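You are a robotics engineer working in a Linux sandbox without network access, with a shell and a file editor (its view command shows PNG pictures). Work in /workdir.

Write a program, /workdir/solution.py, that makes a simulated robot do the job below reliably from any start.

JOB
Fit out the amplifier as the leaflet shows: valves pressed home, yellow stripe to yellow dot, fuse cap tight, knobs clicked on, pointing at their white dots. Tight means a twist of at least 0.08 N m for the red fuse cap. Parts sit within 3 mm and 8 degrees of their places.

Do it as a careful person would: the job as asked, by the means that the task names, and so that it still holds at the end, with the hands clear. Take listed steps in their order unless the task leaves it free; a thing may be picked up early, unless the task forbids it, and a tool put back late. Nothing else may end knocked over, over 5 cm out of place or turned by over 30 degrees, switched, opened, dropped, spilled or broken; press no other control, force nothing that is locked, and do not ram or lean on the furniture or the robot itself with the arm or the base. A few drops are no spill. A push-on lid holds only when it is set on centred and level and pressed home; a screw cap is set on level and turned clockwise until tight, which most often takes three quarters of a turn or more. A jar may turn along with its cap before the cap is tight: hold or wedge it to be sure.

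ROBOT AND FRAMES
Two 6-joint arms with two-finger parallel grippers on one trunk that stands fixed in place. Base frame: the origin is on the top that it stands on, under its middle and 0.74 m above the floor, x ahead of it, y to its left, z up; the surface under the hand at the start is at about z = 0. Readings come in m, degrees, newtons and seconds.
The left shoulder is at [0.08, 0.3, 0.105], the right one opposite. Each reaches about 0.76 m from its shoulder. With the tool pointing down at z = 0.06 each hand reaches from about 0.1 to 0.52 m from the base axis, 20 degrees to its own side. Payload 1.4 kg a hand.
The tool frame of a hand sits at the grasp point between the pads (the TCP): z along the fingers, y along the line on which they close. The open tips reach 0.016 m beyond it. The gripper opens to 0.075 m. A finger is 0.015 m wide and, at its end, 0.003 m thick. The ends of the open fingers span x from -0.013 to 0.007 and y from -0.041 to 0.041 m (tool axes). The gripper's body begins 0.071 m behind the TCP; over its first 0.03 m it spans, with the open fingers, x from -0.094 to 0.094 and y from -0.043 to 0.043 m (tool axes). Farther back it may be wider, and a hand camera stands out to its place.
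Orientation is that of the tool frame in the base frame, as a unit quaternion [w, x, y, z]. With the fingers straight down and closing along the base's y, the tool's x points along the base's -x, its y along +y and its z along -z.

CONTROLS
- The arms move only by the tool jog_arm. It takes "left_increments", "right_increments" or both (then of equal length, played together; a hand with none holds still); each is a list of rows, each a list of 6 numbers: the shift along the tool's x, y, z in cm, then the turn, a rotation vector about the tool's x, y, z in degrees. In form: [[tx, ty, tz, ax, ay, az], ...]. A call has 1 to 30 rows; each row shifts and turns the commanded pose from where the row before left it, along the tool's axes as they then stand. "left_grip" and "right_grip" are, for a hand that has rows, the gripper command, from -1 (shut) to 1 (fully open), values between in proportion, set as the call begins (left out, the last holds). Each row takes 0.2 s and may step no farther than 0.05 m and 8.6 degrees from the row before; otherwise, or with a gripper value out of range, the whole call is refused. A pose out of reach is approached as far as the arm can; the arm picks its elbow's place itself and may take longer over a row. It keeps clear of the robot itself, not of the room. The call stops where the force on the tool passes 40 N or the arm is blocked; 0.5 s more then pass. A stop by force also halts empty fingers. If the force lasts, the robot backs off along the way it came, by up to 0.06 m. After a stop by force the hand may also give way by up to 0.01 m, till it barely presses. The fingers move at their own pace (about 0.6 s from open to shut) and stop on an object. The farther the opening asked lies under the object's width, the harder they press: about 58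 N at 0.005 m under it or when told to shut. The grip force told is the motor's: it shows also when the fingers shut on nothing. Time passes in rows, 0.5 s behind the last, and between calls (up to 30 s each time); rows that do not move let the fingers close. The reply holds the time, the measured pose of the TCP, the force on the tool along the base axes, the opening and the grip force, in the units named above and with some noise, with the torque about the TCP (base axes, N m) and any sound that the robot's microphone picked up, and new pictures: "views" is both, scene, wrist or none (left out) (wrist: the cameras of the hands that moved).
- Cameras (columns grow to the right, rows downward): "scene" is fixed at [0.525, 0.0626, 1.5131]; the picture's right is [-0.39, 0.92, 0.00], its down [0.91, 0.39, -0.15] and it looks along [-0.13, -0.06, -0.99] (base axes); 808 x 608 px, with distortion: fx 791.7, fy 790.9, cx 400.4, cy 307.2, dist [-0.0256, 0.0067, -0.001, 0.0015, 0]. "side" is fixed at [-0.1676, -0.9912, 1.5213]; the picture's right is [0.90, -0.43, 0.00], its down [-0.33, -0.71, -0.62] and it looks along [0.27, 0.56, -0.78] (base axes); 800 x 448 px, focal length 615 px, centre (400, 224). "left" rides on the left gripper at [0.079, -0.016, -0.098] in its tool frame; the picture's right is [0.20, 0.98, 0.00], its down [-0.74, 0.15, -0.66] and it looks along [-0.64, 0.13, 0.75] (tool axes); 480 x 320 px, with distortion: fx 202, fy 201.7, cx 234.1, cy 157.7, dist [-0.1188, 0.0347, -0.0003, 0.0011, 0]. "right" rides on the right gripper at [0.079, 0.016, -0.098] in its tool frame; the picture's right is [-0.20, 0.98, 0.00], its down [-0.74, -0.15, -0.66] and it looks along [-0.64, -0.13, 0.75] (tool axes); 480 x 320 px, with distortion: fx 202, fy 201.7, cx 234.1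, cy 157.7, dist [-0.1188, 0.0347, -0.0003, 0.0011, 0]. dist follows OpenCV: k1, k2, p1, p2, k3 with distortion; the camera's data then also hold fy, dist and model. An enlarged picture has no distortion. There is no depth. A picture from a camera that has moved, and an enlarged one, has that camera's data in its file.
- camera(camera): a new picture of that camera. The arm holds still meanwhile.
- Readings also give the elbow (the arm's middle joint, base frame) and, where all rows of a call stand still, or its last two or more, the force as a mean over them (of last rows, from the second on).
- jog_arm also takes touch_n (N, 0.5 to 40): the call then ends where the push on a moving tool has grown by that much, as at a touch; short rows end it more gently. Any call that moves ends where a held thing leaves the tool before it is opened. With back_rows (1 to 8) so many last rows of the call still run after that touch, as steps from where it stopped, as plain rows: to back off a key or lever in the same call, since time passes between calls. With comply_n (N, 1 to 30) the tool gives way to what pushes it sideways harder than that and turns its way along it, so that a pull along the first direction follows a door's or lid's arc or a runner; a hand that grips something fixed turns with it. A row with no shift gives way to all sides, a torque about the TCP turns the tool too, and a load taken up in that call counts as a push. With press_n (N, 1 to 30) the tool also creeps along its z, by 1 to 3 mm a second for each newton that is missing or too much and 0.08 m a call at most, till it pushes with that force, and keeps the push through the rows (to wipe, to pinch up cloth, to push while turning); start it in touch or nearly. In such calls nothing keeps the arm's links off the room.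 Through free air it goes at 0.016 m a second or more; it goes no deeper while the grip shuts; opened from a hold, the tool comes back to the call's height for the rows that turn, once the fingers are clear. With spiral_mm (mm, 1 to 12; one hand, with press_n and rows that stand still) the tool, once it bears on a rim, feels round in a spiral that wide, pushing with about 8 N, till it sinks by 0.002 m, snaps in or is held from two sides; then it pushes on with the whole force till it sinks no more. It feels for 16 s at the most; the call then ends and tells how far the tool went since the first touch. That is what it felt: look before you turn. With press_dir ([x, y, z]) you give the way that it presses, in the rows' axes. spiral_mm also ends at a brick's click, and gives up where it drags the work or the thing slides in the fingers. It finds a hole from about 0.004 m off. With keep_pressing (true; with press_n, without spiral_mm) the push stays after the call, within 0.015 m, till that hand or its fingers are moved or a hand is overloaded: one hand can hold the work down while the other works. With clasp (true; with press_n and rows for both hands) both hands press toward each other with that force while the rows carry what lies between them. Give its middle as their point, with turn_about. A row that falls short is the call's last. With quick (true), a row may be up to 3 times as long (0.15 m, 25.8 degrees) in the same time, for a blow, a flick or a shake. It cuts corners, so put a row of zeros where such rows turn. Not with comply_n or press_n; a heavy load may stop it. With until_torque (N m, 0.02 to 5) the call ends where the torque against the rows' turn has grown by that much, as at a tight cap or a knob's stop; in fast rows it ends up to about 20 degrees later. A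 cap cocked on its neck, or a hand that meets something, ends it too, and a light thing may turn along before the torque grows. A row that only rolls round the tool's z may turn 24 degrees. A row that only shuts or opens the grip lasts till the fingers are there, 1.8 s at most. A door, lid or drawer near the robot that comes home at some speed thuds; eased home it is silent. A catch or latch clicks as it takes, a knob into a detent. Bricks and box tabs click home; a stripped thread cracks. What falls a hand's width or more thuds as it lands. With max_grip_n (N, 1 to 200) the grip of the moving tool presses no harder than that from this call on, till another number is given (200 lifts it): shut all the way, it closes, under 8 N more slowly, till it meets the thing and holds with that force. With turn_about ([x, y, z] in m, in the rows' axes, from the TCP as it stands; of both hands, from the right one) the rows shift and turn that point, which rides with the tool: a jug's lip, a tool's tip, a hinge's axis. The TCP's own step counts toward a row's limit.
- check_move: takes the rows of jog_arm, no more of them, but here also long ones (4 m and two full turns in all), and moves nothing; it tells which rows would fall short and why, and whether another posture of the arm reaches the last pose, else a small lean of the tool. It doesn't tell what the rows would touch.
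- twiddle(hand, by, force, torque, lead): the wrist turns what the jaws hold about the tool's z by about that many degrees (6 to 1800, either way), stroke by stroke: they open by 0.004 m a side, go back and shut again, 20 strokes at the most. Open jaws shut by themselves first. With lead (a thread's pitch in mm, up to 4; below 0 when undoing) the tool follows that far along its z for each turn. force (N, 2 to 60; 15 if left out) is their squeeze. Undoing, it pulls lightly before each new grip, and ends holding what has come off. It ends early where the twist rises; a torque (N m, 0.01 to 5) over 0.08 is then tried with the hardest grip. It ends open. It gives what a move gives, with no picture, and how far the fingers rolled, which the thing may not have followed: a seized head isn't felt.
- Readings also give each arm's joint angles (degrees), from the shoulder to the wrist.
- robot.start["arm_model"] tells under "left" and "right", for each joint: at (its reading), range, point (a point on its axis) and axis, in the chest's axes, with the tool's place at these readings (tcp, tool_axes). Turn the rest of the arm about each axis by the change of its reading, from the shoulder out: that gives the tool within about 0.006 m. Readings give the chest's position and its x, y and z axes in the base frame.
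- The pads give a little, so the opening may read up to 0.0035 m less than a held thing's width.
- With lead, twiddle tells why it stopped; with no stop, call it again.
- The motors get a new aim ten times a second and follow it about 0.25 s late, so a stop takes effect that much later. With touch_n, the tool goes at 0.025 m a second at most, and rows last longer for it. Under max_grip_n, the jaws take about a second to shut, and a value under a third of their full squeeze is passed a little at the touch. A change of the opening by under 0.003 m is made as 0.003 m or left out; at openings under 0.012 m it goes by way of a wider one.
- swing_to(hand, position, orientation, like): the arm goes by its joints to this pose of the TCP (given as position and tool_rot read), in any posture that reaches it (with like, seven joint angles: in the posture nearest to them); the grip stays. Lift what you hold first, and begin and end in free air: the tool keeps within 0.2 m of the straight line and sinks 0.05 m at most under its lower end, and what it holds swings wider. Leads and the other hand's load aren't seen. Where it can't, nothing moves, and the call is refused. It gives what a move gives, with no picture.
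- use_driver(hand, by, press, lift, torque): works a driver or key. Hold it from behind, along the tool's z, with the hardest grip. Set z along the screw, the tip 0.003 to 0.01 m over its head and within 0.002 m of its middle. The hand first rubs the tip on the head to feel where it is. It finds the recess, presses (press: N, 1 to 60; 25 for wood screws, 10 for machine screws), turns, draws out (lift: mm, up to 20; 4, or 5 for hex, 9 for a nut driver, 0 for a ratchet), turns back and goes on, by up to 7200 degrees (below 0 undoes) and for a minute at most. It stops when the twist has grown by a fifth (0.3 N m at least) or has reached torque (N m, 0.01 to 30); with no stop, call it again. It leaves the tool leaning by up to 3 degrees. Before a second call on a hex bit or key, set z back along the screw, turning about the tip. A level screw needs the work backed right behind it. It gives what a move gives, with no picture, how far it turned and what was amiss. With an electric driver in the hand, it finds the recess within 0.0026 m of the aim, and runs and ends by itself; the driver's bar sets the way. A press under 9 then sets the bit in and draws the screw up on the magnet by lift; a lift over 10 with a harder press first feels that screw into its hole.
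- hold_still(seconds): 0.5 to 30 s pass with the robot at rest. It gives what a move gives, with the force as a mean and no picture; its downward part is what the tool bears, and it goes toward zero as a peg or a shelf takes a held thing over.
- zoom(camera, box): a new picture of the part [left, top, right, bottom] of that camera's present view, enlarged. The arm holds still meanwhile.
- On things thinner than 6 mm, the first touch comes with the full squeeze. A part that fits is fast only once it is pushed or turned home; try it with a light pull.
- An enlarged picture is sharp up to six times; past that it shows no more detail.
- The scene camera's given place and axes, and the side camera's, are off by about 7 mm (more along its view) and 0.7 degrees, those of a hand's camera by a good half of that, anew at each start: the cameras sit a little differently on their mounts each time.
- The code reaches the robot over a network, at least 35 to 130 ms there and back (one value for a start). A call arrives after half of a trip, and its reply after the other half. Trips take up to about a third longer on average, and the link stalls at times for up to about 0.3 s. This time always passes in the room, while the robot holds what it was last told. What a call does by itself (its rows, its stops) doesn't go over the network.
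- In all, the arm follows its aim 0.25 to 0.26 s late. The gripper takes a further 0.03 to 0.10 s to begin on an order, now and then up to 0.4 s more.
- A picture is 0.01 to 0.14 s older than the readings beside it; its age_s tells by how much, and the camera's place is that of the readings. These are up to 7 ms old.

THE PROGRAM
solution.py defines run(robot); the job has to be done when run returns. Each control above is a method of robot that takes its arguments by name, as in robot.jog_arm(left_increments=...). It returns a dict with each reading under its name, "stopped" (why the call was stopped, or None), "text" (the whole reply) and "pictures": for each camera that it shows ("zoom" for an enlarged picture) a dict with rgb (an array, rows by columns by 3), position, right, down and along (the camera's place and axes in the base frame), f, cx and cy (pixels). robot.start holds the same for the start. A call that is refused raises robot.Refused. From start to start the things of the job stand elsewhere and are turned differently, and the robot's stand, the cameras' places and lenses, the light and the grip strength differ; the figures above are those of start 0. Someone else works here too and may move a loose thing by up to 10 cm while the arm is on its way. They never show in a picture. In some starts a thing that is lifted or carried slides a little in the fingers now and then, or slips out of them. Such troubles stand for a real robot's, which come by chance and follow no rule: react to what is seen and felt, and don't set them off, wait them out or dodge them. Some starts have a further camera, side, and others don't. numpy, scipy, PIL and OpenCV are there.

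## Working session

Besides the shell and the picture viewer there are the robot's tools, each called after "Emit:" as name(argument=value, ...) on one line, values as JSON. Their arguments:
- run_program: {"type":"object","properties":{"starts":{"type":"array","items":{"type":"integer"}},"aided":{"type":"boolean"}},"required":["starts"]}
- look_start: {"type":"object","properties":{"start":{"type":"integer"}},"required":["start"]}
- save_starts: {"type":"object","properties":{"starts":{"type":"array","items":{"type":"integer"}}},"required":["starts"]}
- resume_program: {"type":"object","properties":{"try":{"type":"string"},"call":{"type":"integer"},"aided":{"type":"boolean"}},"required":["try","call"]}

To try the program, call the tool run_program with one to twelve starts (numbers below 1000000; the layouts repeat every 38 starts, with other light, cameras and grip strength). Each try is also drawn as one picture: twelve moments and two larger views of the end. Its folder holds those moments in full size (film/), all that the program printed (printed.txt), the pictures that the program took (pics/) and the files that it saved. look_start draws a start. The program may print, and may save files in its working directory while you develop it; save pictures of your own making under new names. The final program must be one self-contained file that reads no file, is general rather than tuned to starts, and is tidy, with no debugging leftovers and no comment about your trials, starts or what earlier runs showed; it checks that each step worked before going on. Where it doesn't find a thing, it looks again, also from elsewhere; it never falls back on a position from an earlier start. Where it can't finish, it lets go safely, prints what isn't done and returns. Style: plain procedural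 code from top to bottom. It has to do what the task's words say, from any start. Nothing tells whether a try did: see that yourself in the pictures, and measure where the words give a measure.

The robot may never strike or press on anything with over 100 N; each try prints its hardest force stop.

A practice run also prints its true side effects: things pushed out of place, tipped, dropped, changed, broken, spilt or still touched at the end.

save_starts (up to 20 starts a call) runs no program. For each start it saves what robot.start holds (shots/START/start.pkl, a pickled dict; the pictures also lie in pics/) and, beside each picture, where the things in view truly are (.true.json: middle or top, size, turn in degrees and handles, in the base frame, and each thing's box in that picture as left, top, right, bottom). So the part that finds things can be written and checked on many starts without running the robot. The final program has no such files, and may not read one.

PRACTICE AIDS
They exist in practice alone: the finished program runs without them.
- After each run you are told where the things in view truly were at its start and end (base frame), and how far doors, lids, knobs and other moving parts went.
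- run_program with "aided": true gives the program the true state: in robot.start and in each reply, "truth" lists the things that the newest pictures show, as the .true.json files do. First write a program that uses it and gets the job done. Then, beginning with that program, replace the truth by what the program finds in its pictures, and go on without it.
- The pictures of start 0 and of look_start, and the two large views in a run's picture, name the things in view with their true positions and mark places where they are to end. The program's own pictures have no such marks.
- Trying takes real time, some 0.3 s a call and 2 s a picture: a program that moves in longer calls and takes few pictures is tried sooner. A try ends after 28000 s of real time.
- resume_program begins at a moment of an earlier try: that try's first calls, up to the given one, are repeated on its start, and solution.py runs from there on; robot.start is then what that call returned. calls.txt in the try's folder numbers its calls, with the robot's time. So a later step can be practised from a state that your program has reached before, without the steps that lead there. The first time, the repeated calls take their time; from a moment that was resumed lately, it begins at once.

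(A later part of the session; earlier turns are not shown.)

```bash
cd /workdir; cat src/a_geometry.py src/b_world.py
```

```text
"""Fit out the valve amplifier as its leaflet shows.

The chassis is the measuring standard: the fixed cameras and both arms are
calibrated against its sockets, and all poses (4x4 matrices, metres) live in
the frame that results.  Each part is then found, picked up, set down and
gripped anew where its final grip is out of reach, fitted, and checked.
"""
from types import SimpleNamespace

import cv2
import numpy as np
from scipy import ndimage
from scipy.optimize import least_squares
from scipy.spatial import ConvexHull
from scipy.spatial.transform import Rotation

MM = 0.001
DEG = np.pi / 180
UP = np.array([0.0, 0.0, 1.0])

S = SimpleNamespace()  # what is known of the robot and the table during a run


class Setback(Exception):
    """A step did not work out; the caller looks again and tries anew."""


# ---------------------------------------------------------------- poses

def turn(axis, angle):
    """Rotation(s) about the x (0), y (1) or z (2) axis."""
    angle = np.asarray(angle, float)
    i, j = (axis + 1) % 3, (axis + 2) % 3
    pose = np.zeros(angle.shape + (4, 4))
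    pose[..., axis, axis] = pose[..., 3, 3] = 1
    pose[..., i, i] = pose[..., j, j] = np.cos(angle)
    pose[..., j, i] = np.sin(angle)
    pose[..., i, j] = -pose[..., j, i]
    return pose


def shift(vector):
    vector = np.asarray(vector, float)
    pose = np.tile(np.eye(4), vector.shape[:-1] + (1, 1))
    pose[..., :3, 3] = vector
    return pose


def lifted(pose, height):
    return shift(np.multiply.outer(height, UP)) @ pose


def inverse(pose):
    result = pose.copy()
    result[..., :3, :3] = np.swapaxes(pose[..., :3, :3], -1, -2)
    result[..., :3, 3] = -(result[..., :3, :3] @ pose[..., :3, 3:])[..., 0]
    return result


def carry(pose, points):
    """Points (m, 3) moved by one pose or by many."""
    points = np.asarray(points, float)
    moved = np.atleast_2d(points) @ np.swapaxes(pose[..., :3, :3], -1, -2) + pose[..., None, :3, 3]
    return moved[..., 0, :] if points.ndim == 1 else moved


def from_vector(vector):
    """Pose from a shift and a rotation vector."""
    pose = shift(vector[..., :3])
    pose[..., :3, :3] = Rotation.from_rotvec(vector[..., 3:]).as_matrix()
    return pose


def to_vector(pose):
    return np.concatenate([pose[..., :3, 3], Rotation.from_matrix(pose[..., :3, :3]).as_rotvec()], -1)


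def length(vector):
    return np.linalg.norm(vector, axis=-1)


def unit(vector):
    return vector / np.maximum(length(vector), 1e-12)[..., None]


def wrap(angle):
    return (angle + np.pi) % (2 * np.pi) - np.pi


def heading(pose):
    return np.arctan2(pose[..., 1, 0], pose[..., 0, 0])


def lean(pose):
    """Angle between a pose's z axis and the vertical."""
    return np.arccos(np.clip(pose[..., 2, 2], -1, 1))


def upright(pose):
    """The pose with its lean taken out by the shortest turn."""
    axis = unit(np.cross(pose[:3, 2], UP) + [1e-12, 0, 0])
    result = from_vector(np.r_[0, 0, 0, axis * lean(pose)]) @ pose
    result[:3, 3] = pose[:3, 3]
    return result


def in_batches(function, rows, size=1000):
    """A function of many rows, worked out a batch at a time to save memory."""
    return np.concatenate([function(rows[first:first + size]) for first in range(0, max(len(rows), 1), size)])


def lattice(*axes):
    """All combinations of the given coordinates, one per row."""
    return np.stack(np.meshgrid(*axes, indexing="ij"), -1).reshape(-1, len(axes))


# ---------------------------------------------------------------- arm kinematics

SIDE = {"left": 1.0, "right": -1.0}
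OTHER = {"left": "right", "right": "left"}
UPPER_ARM, FOREARM, WRIST = 0.264, np.array([0.245, 0.0, 0.06]), 0.074
FLANGE = turn(1, np.pi / 2) @ shift([0.044, 0.0, 0.1663])
FINGERTIP = 17.5 * MM * UP  # in the tool frame
STIFFNESS = np.array([80.0, 80.0, 80.0, 10.0, 10.0, 10.0])  # N m / rad
LINK_MASS = np.array([1.47, 0.98, 0.87, 0.7])
JOINT_AXIS = (2, 1, 1, 1, 2, 0)
LOW = np.array([-148, -88, -88, -88, -88, -118]) * DEG
HIGH = np.array([148, 118, 85, 88, 88, 118]) * DEG


def shoulder(hand):
    return np.array([0.06, 0.3 * SIDE[hand], 0.105])


def link_frames(hand, joints):
    """Nominal frames of the six joints, then of the tool."""
    steps = (shoulder(hand), [0.02, 0, 0], [0, 0, UPPER_ARM], FOREARM, [WRIST, 0, 0], [0, 0, 0])
    frames = [np.eye(4)]
    for k, step in enumerate(steps):
        frames.append(frames[-1] @ shift(step) @ turn(JOINT_AXIS[k], joints[..., k]))
    return frames[1:] + [frames[-1] @ FLANGE]


def nominal_joints(hand, pose):
    """Joint angles for a tool pose, and whether the arm is long enough for it."""
    wrist = pose @ inverse(FLANGE)
    reach = wrist[..., :3, 3] - shoulder(hand)
    swing = np.arctan2(reach[..., 1], reach[..., 0])
    axes = turn(2, -swing) @ wrist
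    pitch = np.arctan2(-axes[..., 2, 0], axes[..., 0, 0])
    out = np.hypot(reach[..., 0], reach[..., 1]) - 0.02 - WRIST * np.cos(pitch)
    up = reach[..., 2] + WRIST * np.sin(pitch)
    span, fore = np.hypot(out, up), length(FOREARM)
    at_shoulder = (UPPER_ARM ** 2 + span ** 2 - fore ** 2) / (2 * UPPER_ARM * span)
    at_elbow = (span ** 2 - UPPER_ARM ** 2 - fore ** 2) / (2 * UPPER_ARM * fore)
    second = np.arctan2(out, up) - np.arccos(np.clip(at_shoulder, -1, 1))
    third = np.arccos(np.clip(at_elbow, -1, 1)) - np.arctan2(FOREARM[0], FOREARM[2])
    joints = np.stack([swing, second, third, wrap(pitch - second - third),
                       np.arcsin(np.clip(axes[..., 1, 0], -1, 1)),
                       np.arctan2(-axes[..., 1, 2], axes[..., 1, 1])], -1)
    return joints, np.abs(at_elbow) < 1


def joint_torques(frames, point, force):
    """Torque about each joint of a force that acts at a point."""
    return np.stack([(np.cross(point - frame[..., :3, 3], force) * frame[..., :3, axis]).sum(-1)
                     for frame, axis in zip(frames, JOINT_AXIS)], -1)


def gravity_torques(hand, joints):
    frames = link_frames(hand, joints)
    origin = [frame[..., :3, 3] for frame in frames]
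    centres = ((origin[1] + origin[2]) / 2, (origin[2] + origin[3]) / 2, origin[4],
               carry(frames[6], [-0.044, 0, -0.1]))
    return sum(joint_torques(frames, centre, -9.8 * mass * UP) * (np.arange(6) <= last)
               for centre, mass, last in zip(centres, LINK_MASS, (1, 2, 3, 5)))


def true_frames(hand, joints, errors=None):
    """Where the links truly are at these joint readings.

    `errors` has four rows: joint zeros, joint sag per N m, the pose error of
    the arm's base, and that of the camera's mount.
    """
    zero, sag, base, _ = S.arm[hand].errors if errors is None else errors
    base = shift(shoulder(hand)) @ from_vector(base) @ shift(-shoulder(hand))
    return [base @ frame for frame in link_frames(hand, joints + zero + sag * gravity_torques(hand, joints))]


def tool_at(hand, joints):
    return true_frames(hand, joints)[6]


def joints_for(hand, pose):
    """Joint readings at which the tool truly has a pose, and their room to the joint limits."""
    zero, sag, base, _ = S.arm[hand].errors
    base = shift(shoulder(hand)) @ from_vector(base) @ shift(-shoulder(hand))
    joints, reached = nominal_joints(hand, inverse(base) @ pose)
    joints = joints - zero - sag * gravity_torques(hand, joints - zero)
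    bend = np.maximum(joints[..., 2] + np.arctan2(FOREARM[0], FOREARM[2]), 0)
    spare_reach = (UPPER_ARM + length(FOREARM)) * (1 - np.cos(bend / 2)) - 2.5 * MM
    room = np.minimum(np.minimum(joints - LOW, HIGH - joints).min(-1), spare_reach / (2.2 * MM) * DEG)
    return joints, np.where(reached, room, -1.0)


# ---------------------------------------------------------------- shapes

# The chassis frame has x along the long side and y toward the transformers.
PLATE, SOCKET_TOP, HOLDER_TOP, SHAFT_TOP = 52 * MM, 66 * MM, 74 * MM, 68 * MM
SOCKETS = np.array([[x, y, SOCKET_TOP / MM] for x, y in
                    ((-124, 6), (-66, 6), (-8, 6), (50, 6), (118, 6), (-124, -58), (-60, -58))]) * MM
HOLDER = np.array([-4 * MM, -58 * MM, HOLDER_TOP])
SHAFTS = np.array([[x, -58, SHAFT_TOP / MM] for x in (44, 85, 126)]) * MM
YELLOW_DOTS = SOCKETS - [0, 13.5 * MM, 0]
WHITE_DOTS = np.array([[x, -39 * MM, PLATE] for x in SHAFTS[:, 0]])
LEAD, THREAD = 1.5 * MM, 4.5 * MM  # how far the fuse cap goes down in one turn, and in all
KEY_PLAY = 13 * DEG  # how far a valve can turn either way in its socket
BLOCK_TOP = 18 * MM
HOLES = {"large block": lattice((-33, 33), (-70, 0, 70), [18]) * MM, "small block": np.array([[-27, 0, 18]]) * MM}
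FUSE_HOLE = np.array([33, 0, 18]) * MM
CELL, CLUTTER_TOP = 2 * MM, 26 * MM


def box(x, y, z, rounding=0.0):
    """A solid from its spans in mm; `rounding` rounds its upright edges."""
    spans = np.array([x, y, z]) * MM
    return spans.mean(1), (spans[:, 1] - spans[:, 0]) / 2, rounding * MM


def rod(radius, bottom, top, x=0.0, y=0.0):
    return box((x - radius, x + radius), (y - radius, y + radius), (bottom, top), radius)


SOLIDS = {
    "tall": [rod(16, 0, 22), rod(14.5, 22, 91), rod(10, -13, 0)],
    "short": [rod(16, 0, 22), rod(14, 22, 58), rod(10, -13, 0)],
    "fat": [rod(16, 0, 102), rod(19.5, 32, 80), rod(22, 44, 70), rod(10, -13, 0)],
    "can": [rod(19.5, 0, 79)],
    "fuse": [rod(3, 0, 32)],
    "cap": [rod(13, 0, 26)],
    "knob": [rod(12, 0, 18)],
    "large block": [box((-60, 60), (-100, 100), (0, 18))],
    "small block": [box((-56, 56), (-28, 28), (0, 18))],
    "chassis": ([box((-164, 164), (-112, 112), (0, PLATE / MM + 2)), rod(8, 0, HOLDER_TOP / MM, *HOLDER[:2] / MM)]
                + [box(x, (50, 105), (0, 104), 5) for x in ((-144, -72), (-56, 16), (54, 143))]
                + [rod(17, 0, z, x, y) for x, y, z in SOCKETS / MM]
                + [rod(3, 0, z, x, y) for x, y, z in SHAFTS / MM]),
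    "leaflet": [box((-220, 220), (-10, 305), (-120, 8))],
    "clutter": [box((0, 760), (0, 1600), (0, CLUTTER_TOP / MM))],
    "mast": [rod(58, 0, 80), rod(42, 0, 900)],
    "pedestal": [rod(36, -105, 35), box((-37, 37), (-100, 100), (-105, -101))],
    "base": [box((-36, 36), (-100, 100), (-105, -38), 30)],  # the robot keeps its hand clear of this
    "upper arm": [box((-32, 32), (-42, 42), (-32, 300), 15)],
    "forearm": [box((-35, 40), (-40, 40), (-35, 90), 10), box((0, 215), (-34, 34), (25, 92), 10)],
    "hand": [box((-150, 110), (-70, 70), (-280, 20), 30)],
}
CORNERS = {kind: np.concatenate([centre + half * lattice((-1, 1), (-1, 1), (-1, 1)) for centre, half, _ in solids])
           for kind, solids in SOLIDS.items()}


def thing(kind, pose, **more):
    """A thing on the table: `checked` from close by, `home` once it is fitted.

    Its stripe or pointer lies toward +x; that `mark` is unseen (so guessed), rough or exact.
    """
    return SimpleNamespace(kind=kind, pose=pose, checked=False, mark="unseen", home=False, **more)


def solid_distance(solids, points):
    """Signed distance of points from a set of solids."""
    nearest = np.inf
    for centre, half, rounding in solids:
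        x, y, z = (np.abs(points[..., k] - centre[k]) - half[k] for k in range(3))
        x, y = x + rounding, y + rounding
        flat = np.hypot(np.maximum(x, 0), np.maximum(y, 0)) + np.minimum(np.maximum(x, y), 0) - rounding
        solid = np.hypot(np.maximum(flat, 0), np.maximum(z, 0)) + np.minimum(np.maximum(flat, z), 0)
        nearest = np.minimum(nearest, solid)
    return nearest


def clutter_distance(item, points):
    """Distance of points from the things that are no part of the job, as mapped on the table."""
    cells = np.clip(np.rint(points[:, :2] / CELL).astype(int), 0, np.array(item.map.shape) - 1)
    flat, z = item.map[cells[:, 0], cells[:, 1]], points[:, 2] - CLUTTER_TOP
    return np.hypot(np.maximum(flat, 0), np.maximum(z, 0)) + np.minimum(np.maximum(flat, z), 0)


def corners(item):
    return carry(item.pose, CORNERS[item.kind])


def gap(points, radii, things, table=0.0, enough=0.05):
    """Least gap between each set of balls (n, m, 3) and the things or the table, if not enough."""
    flat, size = points.reshape(-1, 3), np.broadcast_to(radii, points.shape[:-1]).ravel()
    low, high = np.ascontiguousarray(flat.T) - size - enough, np.ascontiguousarray(flat.T) + size + enough
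    least, most, nearest = low.min(1, initial=9), high.max(1, initial=-9), flat[:, 2] - table
    for item in things:
        hull = corners(item)
        start, end = hull.min(0), hull.max(0)
        if (start < most).all() and (end > least).all():
            near = np.flatnonzero((low[2] < end[2]) & (low[0] < end[0]) & (high[0] > start[0])
                                  & (low[1] < end[1]) & (high[1] > start[1]))
            local = carry(inverse(item.pose), flat[near])
            found = clutter_distance(item, local) if item.kind == "clutter" else solid_distance(SOLIDS[item.kind], local)
            nearest[near] = np.minimum(nearest[near], found)
    return (nearest - size).reshape(points.shape[:-1]).min(-1, initial=enough)


def finger_back(z):
    """The x of a finger's slanting edge at this z, both in mm in the tool frame."""
    return np.interp(z, (-52, -36, -10, 16), (-93, -55, -30, -6))


def finger_balls(opening):
    """Rows of x, y, z and radius that outline the fingers in the tool frame."""
    rows = []
    for z in (16.5, 11, 5, -2, -10, -18, -26, -35, -44, -53):
        radius = np.interp(z, (-43, -25, -10, 16), (10, 6, 3, 1.5))
        front, back = 6.5 - radius, finger_back(z) + radius
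        for x in np.linspace(front, back, int((front - back) / (4 + 1.2 * radius)) + 2):
            rows += [(x, side * (opening / MM / 2 + radius), z, radius) for side in (-1, 1)]
    return np.array(rows) * MM


def body_balls(hand):
    """Balls that outline the rest of the gripper and its camera."""
    rows = [(x, y, -72, 14) for x in (-82, -57, -32, -6) for y in (-32, -11, 11, 32)]
    rows += [(-44, 0, z, 32) for z in (-105, -135, -165)] + [(-80, 0, -96, 18)]
    rows += [(x, -SIDE[hand] * x / 5, -117 + x / 10, 8) for x in (0, 15, 30, 45, 60)]
    return np.array(rows + [(87, -18 * SIDE[hand], -108, 21)]) * MM


def part_balls(kind):
    """Balls that outline a round part in its own frame."""
    rows = []
    for centre, half, radius in SOLIDS[kind]:
        rim = min(radius, 5 * MM)
        for z in np.linspace(rim - half[2], half[2] - rim, int(half[2] / (8 * MM)) + 2) + centre[2]:
            rows += [(*(radius - rim) * np.array([np.cos(a), np.sin(a)]), z, rim) for a in np.arange(8) * np.pi / 4]
    return np.array(rows)


ARM_BALLS = {1: [(0, 0, 150, 42), (0, 0, 205, 45), (0, 0, 264, 55)],
             2: [(0, 0, 50, 52), (50, 0, 60, 42), (95, 0, 60, 38), (140, 0, 60, 38), (185, 0, 60, 40), (245, 0, 60, 48)],
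             3: [(37, 0, 0, 38), (74, 0, 0, 36), (74, 0, 42, 36), (74, 0, 80, 38)]}


def arm_things(hand, joints):
    frames = true_frames(hand, joints)
    return [thing("upper arm", frames[1]), thing("forearm", frames[2]), thing("hand", frames[6])]


def fixed_things():
    """The robot's mast and the pedestals of its arms."""
    origin = np.mean([arm.errors[2, :3] for arm in S.arm.values()], 0) * [1, 1, 0]
    return [thing("mast", shift(origin))] + [thing("pedestal", shift(origin + shoulder(hand))) for hand in SIDE]


def own_gap(hand, joints, balls):
    """Room between what rides on the tool and the rest of its arm, both as they are and as the robot reckons them."""
    balls, true, read = np.vstack([balls, body_balls(hand)]), true_frames(hand, joints), link_frames(hand, joints)
    upper, fore, read_upper, base = (
        (solid_distance(SOLIDS[kind], carry(inverse(frame) @ tools, balls[:, :3])) - balls[:, 3]).min(-1)
        for kind, frame, tools in (("upper arm", true[1], true[6]), ("forearm", true[2], true[6]),
                                   ("upper arm", read[1], read[6]), ("base", shift(shoulder(hand)), read[6])))
    return np.where(fore > 8 * MM, np.minimum(upper - 2 * MM, np.minimum(read_upper, base) - 12 * MM), -1.0)


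def clearance(hand, joints, balls, things, enough=0.05):
    """Least gap between an arm and the things or the robot itself, at each row of joint readings.

    `balls` is what rides on the tool besides the gripper's body: fingers and load.
    """
    if len(joints) > 500:
        return in_batches(lambda some: clearance(hand, some, balls, things, enough), joints, 500)
    frames = true_frames(hand, joints)
    groups = [(6, np.vstack([balls, body_balls(hand)]))] + [(k, np.array(rows) * MM) for k, rows in ARM_BALLS.items()]
    points = np.concatenate([carry(frames[k], rows[:, :3]) for k, rows in groups], -2)
    radii = np.concatenate([rows[:, 3] for _, rows in groups])
    return np.minimum(own_gap(hand, joints, balls), gap(points, radii, things + fixed_things(), 0.0, enough))
```

```bash
cd /workdir; cat src/c_motion.py src/y_setup.py src/z_run.py
```

```text
# ---------------------------------------------------------------- moving

HEADROOM = 0.13  # all loose things are lower than this
LEEWAY = np.array([0.8, 1.2, 1.2, 2.5, 2.5, 2.5]) * DEG  # how far an aim may lead a joint in free air


def read_pose(reply, hand):
    pose = shift(reply[hand + "_position"])
    pose[:3, :3] = Rotation.from_quat(reply[hand + "_tool_rot"], scalar_first=True).as_matrix()
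    return pose


def take_in(reply):
    for hand, arm in S.arm.items():
        arm.joints = nominal_joints(hand, read_pose(reply, hand))[0]
        arm.opening = reply[hand + "_grip_width"]
    S.reply, S.clicked = reply, S.clicked or "snap" in str(reply.get("heard"))


def tool(hand):
    return tool_at(hand, S.arm[hand].joints)


def subdivided(start, end, step):
    """Joint rows from just after `start` to `end`, none farther apart than `step`."""
    return np.linspace(start, end, int(np.abs(end - start).max() / step) + 2)[1:]


def row_poses(hand, start, end, pace):
    """Nominal tool poses, one per row, along a straight line in joint space."""
    poses = link_frames(hand, np.vstack([start, subdivided(start, end, 0.25 * DEG)]))[6]
    steps = to_vector(inverse(poses[:-1]) @ poses[1:])
    effort = np.maximum(length(steps[:, :3]) / 0.04, length(steps[:, 3:]) / (7.5 * DEG))
    effort = np.r_[0, np.cumsum(np.maximum(effort, np.abs(end - start).max() / len(steps) / (9 * DEG)))] / pace
    shares = np.interp(np.linspace(0, effort[-1], int(effort[-1]) + 2)[1:], effort, np.linspace(0, 1, len(effort)))
    return list(link_frames(hand, start + shares[:, None] * (end - start))[6])


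def send(hand, aims, pace=1.0, **options):
    """Lead the commanded joints through these aims; a repeated aim makes a pause."""
    arm = S.arm[hand]
    poses = [link_frames(hand, arm.aim)[6]]
    for start, end in zip([arm.aim] + list(aims), aims):
        poses += row_poses(hand, start, end, pace)
    poses = np.array(poses)
    rows = (to_vector(inverse(poses[:-1]) @ poses[1:]) * np.repeat([100, 1 / DEG], 3)).tolist()
    arm.aim = np.array(aims[-1])
    for first in range(0, len(rows), 30):
        take_in(S.robot.jog_arm(**{hand + "_increments": rows[first:first + 30]}, **options))
        reason = S.reply["stopped"] or next((told for key, told in S.reply.items() if "out of reach" in key), None)
        if reason:
            command(hand, arm.joints)
            raise Setback(f"the {hand} arm stopped: {reason}")


def command(hand, joints):
    """State the joints' aim outright; rows only add to it, and their small errors add up."""
    pose, S.arm[hand].aim = link_frames(hand, joints)[6], joints
    try:
        take_in(S.robot.swing_to(hand=hand, position=pose[:3, 3].tolist(), like=S.reply[hand + "_joint angles"],
                                 orientation=Rotation.from_matrix(pose[:3, :3]).as_quat(scalar_first=True).tolist()))
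    except S.robot.Refused as error:
        log('SWING REFUSED', error)  # dev
        take_in(S.robot.hold_still(seconds=0.5))


def set_jaws(hand, opening, force=200):
    arm = S.arm[hand]
    arm.asked = opening
    send(hand, [arm.aim], **{hand + "_grip": float(np.clip(opening / 0.0375 - 1, -1, 1))}, max_grip_n=force)


def load_balls(hand):
    """Balls for the fingers as they stand and for what they hold."""
    arm = S.arm[hand]
    balls = finger_balls(max(arm.opening, arm.asked))
    if arm.held:
        load = part_balls(arm.held.kind)
        balls = np.vstack([balls, np.c_[carry(arm.hold, load[:, :3]), load[:, 3]]])
    return balls


def obstacles(hand, *spared):
    spared = spared + tuple(arm.held for arm in S.arm.values())
    things = [item for item in S.things if not any(item is other for other in spared)]
    return things + arm_things(OTHER[hand], S.arm[OTHER[hand]].joints)


def lowest(hand, joints, balls):
    """Height of the lowest point of the hand and its load."""
    balls, tools = np.vstack([balls, body_balls(hand)]), tool_at(hand, joints)
    return (tools[..., 2, :3] @ balls[:, :3].T - balls[:, 3]).min(-1) + tools[..., 2, 3]


def plan_path(hand, start, end, margin, climb):
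    """Joint waypoints that keep a margin to everything, by growing trees from both ends.

    Away from its ends the path climbs (metres per radian) over whatever may stand about unseen.
    """
    balls, things = load_balls(hand), obstacles(hand)
    ends = np.array([start, end])
    at_ends, low_ends = clearance(hand, ends, balls, things) - 2 * MM, lowest(hand, ends, balls) - 2 * MM
    weights = np.array([1.0, 1.0, 0.8, 0.5, 0.4, 0.3])

    def free_part(a, b):
        rows = subdivided(a * weights, b * weights, 1.2 * DEG) / weights
        from_ends = length((rows[:, None] - ends) * weights)
        needed = np.minimum(margin, (at_ends + 0.05 * from_ends).min(1))
        height = np.minimum(HEADROOM, (low_ends + climb * from_ends).min(1))
        blocked = np.flatnonzero((clearance(hand, rows, balls, things) < needed) | (lowest(hand, rows, balls) < height))
        return rows[:max(blocked[0] - 1, 0)] if len(blocked) else rows, not len(blocked)

    def grow(tree, target):
        parent = length((np.array([node for node, _ in tree]) - target) * weights).argmin()
        rows, reached = free_part(tree[parent][0], target)
        if len(rows):
            tree.append((rows[-1], parent))
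        return len(rows) > 0, reached

    def branch(tree):
        nodes, index = [], len(tree) - 1
        while index is not None:
            node, index = tree[index]
            nodes.append(node)
        return nodes

    if free_part(start, end)[1]:
        return [end]
    trees = [(start, None)], [(end, None)]
    for attempt in range(500):
        one, other = trees[attempt % 2], trees[1 - attempt % 2]
        spread = min(8 + attempt / 2, 60) * DEG
        target = one[0][0] + S.random.uniform(0, 0.6) * (other[0][0] - one[0][0]) + S.random.normal(0, spread, 6)
        target = np.clip(target, LOW + 4 * DEG, HIGH - 4 * DEG)
        target[2] = max(target[2], -60 * DEG)
        if grow(one, target)[0] and grow(other, one[-1][0])[1]:
            break
    else:
        return None
    path = branch(trees[0])[::-1] + branch(trees[1])[1:]
    for _ in range(30):
        i, j = np.sort(S.random.uniform(0, len(path) - 1, 2))
        a, b = (path[int(k)] + k % 1 * (path[int(k) + 1] - path[int(k)]) for k in (i, j))
        if int(i) < int(j) and free_part(a, b)[1]:
            path = path[:int(i) + 1] + [a, b] + path[int(j) + 1:]
    kept = [0]
    while kept[-1] < len(path) - 1:
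        kept.append(next(k for k in range(len(path) - 1, kept[-1], -1)
                         if k == kept[-1] + 1 or free_part(path[kept[-1]], path[k])[1]))
    return [path[k] for k in kept[1:]]


def travel(hand, joints):
    """Go to these joint readings round whatever is in the way."""
    arm = S.arm[hand]
    for margin, climb in ((0.03, 0.2), (0.02, 0.05), (0.01, 0.0)):
        path = plan_path(hand, arm.aim, joints, margin, climb)
        if path:
            arm.refuge = None
            send(hand, np.repeat(path, 2, axis=0))
            if np.abs(arm.aim - arm.joints).max() > 0.8 * DEG:
                was = (arm.aim - arm.joints) / DEG  # dev
                command(hand, joints)
                log('  resync', hand, was, (arm.aim - arm.joints) / DEG)  # dev
            arm.refuge = tool(hand)  # where to draw back to after a setback
            return
    raise Setback(f"no free path for the {hand} arm")


def parked(hand, swing=125):
    return np.array([swing * SIDE[hand], -15, 10, 75, 0, 0]) * DEG


def park(hand, swing=125):
    if np.abs(S.arm[hand].aim - parked(hand, swing)).max() > DEG:
        travel(hand, parked(hand, swing))


def between(start, end, step=0.012):
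    """Poses along a straight line from just after `start` to `end`."""
    change = to_vector(inverse(start) @ end)
    count = int(max(length(change[:3]) / step, length(change[3:]) / (4 * DEG))) + 2
    return start @ from_vector(np.linspace(0, 1, count)[1:, None] * change)


def nearest_joints(hand, pose):
    """Joint readings for a pose; where it is just out of reach, the fingertips keep to it and the tool leans."""
    joints, room = joints_for(hand, pose)
    if room > 0.5 * DEG:
        return joints
    low, high = np.maximum(LOW + DEG, [-9, -9, -64 * DEG, -9, -9, -9]), HIGH - DEG

    def misfit(trial):
        change = to_vector(shift(-FINGERTIP) @ inverse(pose) @ tool_at(hand, trial) @ shift(FINGERTIP))
        return change / np.repeat([1.5 * MM, 10 * DEG], 3)

    fit = least_squares(misfit, np.clip(joints, low + 0.01, high - 0.01), bounds=(low, high))
    if length(fit.fun) > 1:
        raise Setback(f"a pose is out of the {hand} arm's reach")
    return fit.x


def glide(hand, pose, pace=0.3):
    """Move the tool along a straight line."""
    arm = S.arm[hand]
    joints = [nearest_joints(hand, step) for step in between(tool(hand), pose)]
    send(hand, joints + np.clip(arm.aim - arm.joints, -0.5 * DEG, 0.5 * DEG), pace)


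def steer(hand, pose, point=(0.0, 0.0, 0.0), tolerance=0.7 * MM):
    """Correct the tool's pose till a point on it is in place, the height counting less; returns what is left."""
    arm, wanted = S.arm[hand], nearest_joints(hand, pose)
    for corrections in range(7):
        miss = length((carry(tool(hand), point) - carry(pose, point)) * [1, 1, 0.5])
        if miss < tolerance or corrections == 6:
            return miss
        send(hand, [wanted + np.clip(arm.aim - wanted + 0.8 * (wanted - arm.joints), -LEEWAY, LEEWAY)])


def bearing(hand, pose, point, force, twist=0.0):
    """The joint aim with which the tool, held up at this pose, presses down at a point and twists about the vertical."""
    joints = joints_for(hand, pose)[0]
    frames = true_frames(hand, joints)
    upward = np.array([frame[2, axis] for frame, axis in zip(frames, JOINT_AXIS)])
    return joints + (joint_torques(frames, carry(pose, point), -force * UP) + twist * upward) / STIFFNESS


# ---------------------------------------------------------------- the job

PATIENCE = 7  # setbacks with one part before giving up


def set_up(robot):
    S.robot, S.things, S.shunned, S.ghosts, S.random = robot, [], [], [], np.random.default_rng(0)
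    S.lens, S.clicked, S.tight = robot.start["pictures"], False, False
    S.scene_pose = stated_pose(S.lens["scene"])
    S.arm = {hand: SimpleNamespace(errors=USUAL_ERRORS.copy(), sightings=[], held=None, asked=0.075, refuge=None,
                                   mount=inverse(read_pose(robot.start, hand))
                                   @ stated_pose(robot.start["pictures"][hand])) for hand in SIDE}
    take_in(robot.start)
    for arm in S.arm.values():
        arm.aim = arm.joints


def rise(hand):
    """Lift the hand from among the parts at the start and swing it out of the way."""
    aim = S.arm[hand].aim
    pose, swing = link_frames(hand, aim)[6], turn(2, aim[0])
    aims = []
    for share in np.linspace(0.2, 1, 5):
        raised = swing @ turn(1, -35 * DEG * share) @ inverse(swing) @ pose
        raised[:3, 3] = pose[:3, 3] + 0.13 * share * UP
        aims.append(nominal_joints(hand, raised)[0])
    send(hand, aims + [np.r_[aim[0], parked(hand)[1:]], parked(hand), parked(hand)])


def find_chassis():
    """Fix the frame: find the chassis and the leaflet, and locate the scene camera against the chassis."""
    for swing in (125, 90, 60):
        view = look("scene")
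        rough, _ = socket_pattern(view, shift([0.4, 0, 0]), 0.4, np.arange(0, 360, 2) * DEG)
        close = look("scene", corners(thing("chassis", rough)))
        pose = chassis_from(close, rough, 0.03)
        located = pose is not None and locate_camera(close, pose, (0.01, 0.7 * DEG))
        if located:
            S.chassis, S.scene_pose, view.pose = thing("chassis", pose), located[0], located[0]
            S.things, S.last_seen = [S.chassis, thing("leaflet", find_leaflet(view))], pose[:3, 3]
            return
        for hand in SIDE:
            park(hand, swing - 30)
    raise Setback("the amplifier is not to be seen")


def draw_back(hand):
    """Get a hand clear after a setback, and see whether it still holds its part."""
    arm = S.arm[hand]
    if arm.held:
        send(hand, [arm.aim] * 4)
        if not holds(hand, arm.route.width - 3 * MM):
            log('LOST', arm.held.kind)  # dev
            forget(arm.held)
            arm.held = None
    if arm.refuge is not None and length((tool(hand) - arm.refuge)[:3, 3]) > 6 * MM:
        refuge, arm.refuge = arm.refuge, None
        glide(hand, refuge)


def loose(kind):
    return [item for item in S.things if item.kind == kind and not item.home]


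def fetch(kind, seat):
    """Take up one of the loose parts of a kind, or first drag it clear if it is wedged."""
    inspect_new()
    if not loose(kind):
        survey([kind])
    options = [(taking_costs(item, item.pose).min(), item) for item in loose(kind)]
    # A leaning valve may topple, and a standing one is in the way of the others.
    options.sort(key=lambda option: option[0] / 2 + np.interp(lean(option[1].pose) / DEG, (5, 12, 45, 80), (0, -2, -2, 2)))
    for cost, item in options:
        route = cost > 3 and lean(item.pose) > 1.2 and plan_drag(item)
        if route and route.cost < 2 * cost:
            log('=== drag', kind, route.hand, 'cost %.1f' % route.cost, 'at', middle(item) * 100, route.move * 1000, (item.pose @ route.grip)[:3, 2], route.opening * 1000)  # dev
            return drag(route)
        route = plan(item, seat)
        if route:
            log('=== leg', kind, route.hand, 'cost %.1f' % route.cost, 'at', middle(item) * 100, 'lean', round(lean(item.pose) / DEG), item.mark, 'tilt', round(180 - lean(route.grip) / DEG), 'h', round(carry(route.grip, 7 * MM * UP)[2] * 1000), 'open', round(route.opening * 1000), 't', round(S.reply['t']))  # dev
            return pick_up(route)
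    raise Setback(f"no {NAMES[kind]} can be reached")


def fitted(kind, seat):
    return next((item for item in S.things
                 if item.home and item.kind == kind and length((item.pose - seat)[:2, 3]) < 5 * MM), None)


def fit_part(kind, seat):
    """Bring one part of a kind to a seat, with new grips where needed and a new look round after each setback."""
    trouble, setbacks = None, 0
    for _ in range(24):
        try:
            if trouble:
                for hand in SIDE:
                    draw_back(hand)
                survey([kind])
                trouble = None
            checkpoint('leg')  # dev
            holding = [arm.route for arm in S.arm.values() if arm.held]
            if holding:
                put_down(holding[0])
            elif not fitted(kind, seat):
                fetch(kind, seat)
            elif kind == "cap" and not S.tight:
                screw_on(fitted(kind, seat))
            else:
                return
        except Setback as error:
            log('SETBACK', str(error)[:150])  # dev
            trouble, setbacks = error, setbacks + 1
            if setbacks > PATIENCE:
                raise
    raise Setback(f"no grip takes the {NAMES[kind]} to its seat")


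def prepare():
    for hand in SIDE:
        rise(hand)
    find_chassis()
    for hand in SIDE:
        calibrate(hand)
        park(hand)
    checkpoint('cal')  # dev
    survey()


def withdraw(hand):
    """Put down what a hand still holds, and park it."""
    arm = S.arm[hand]
    for _ in range(4):
        try:
            draw_back(hand)
            if arm.held:
                arm.route.tries = max(arm.route.tries, 2)
                put_down(arm.route)
            return park(hand)
        except Setback as trouble:
            print(trouble)


def run(robot):
    set_up(robot)
    steps = seats()
    try:
        prepare()
        while steps:
            kind, seat = steps[0]
            fit_part(kind, S.chassis.pose @ seat)
            steps.pop(0)
    except Setback as trouble:
        print(f"Stopped: {trouble}. Not fitted: {', '.join(NAMES[kind] for kind, _ in steps)}.")
    for hand in SIDE:
        withdraw(hand)
```

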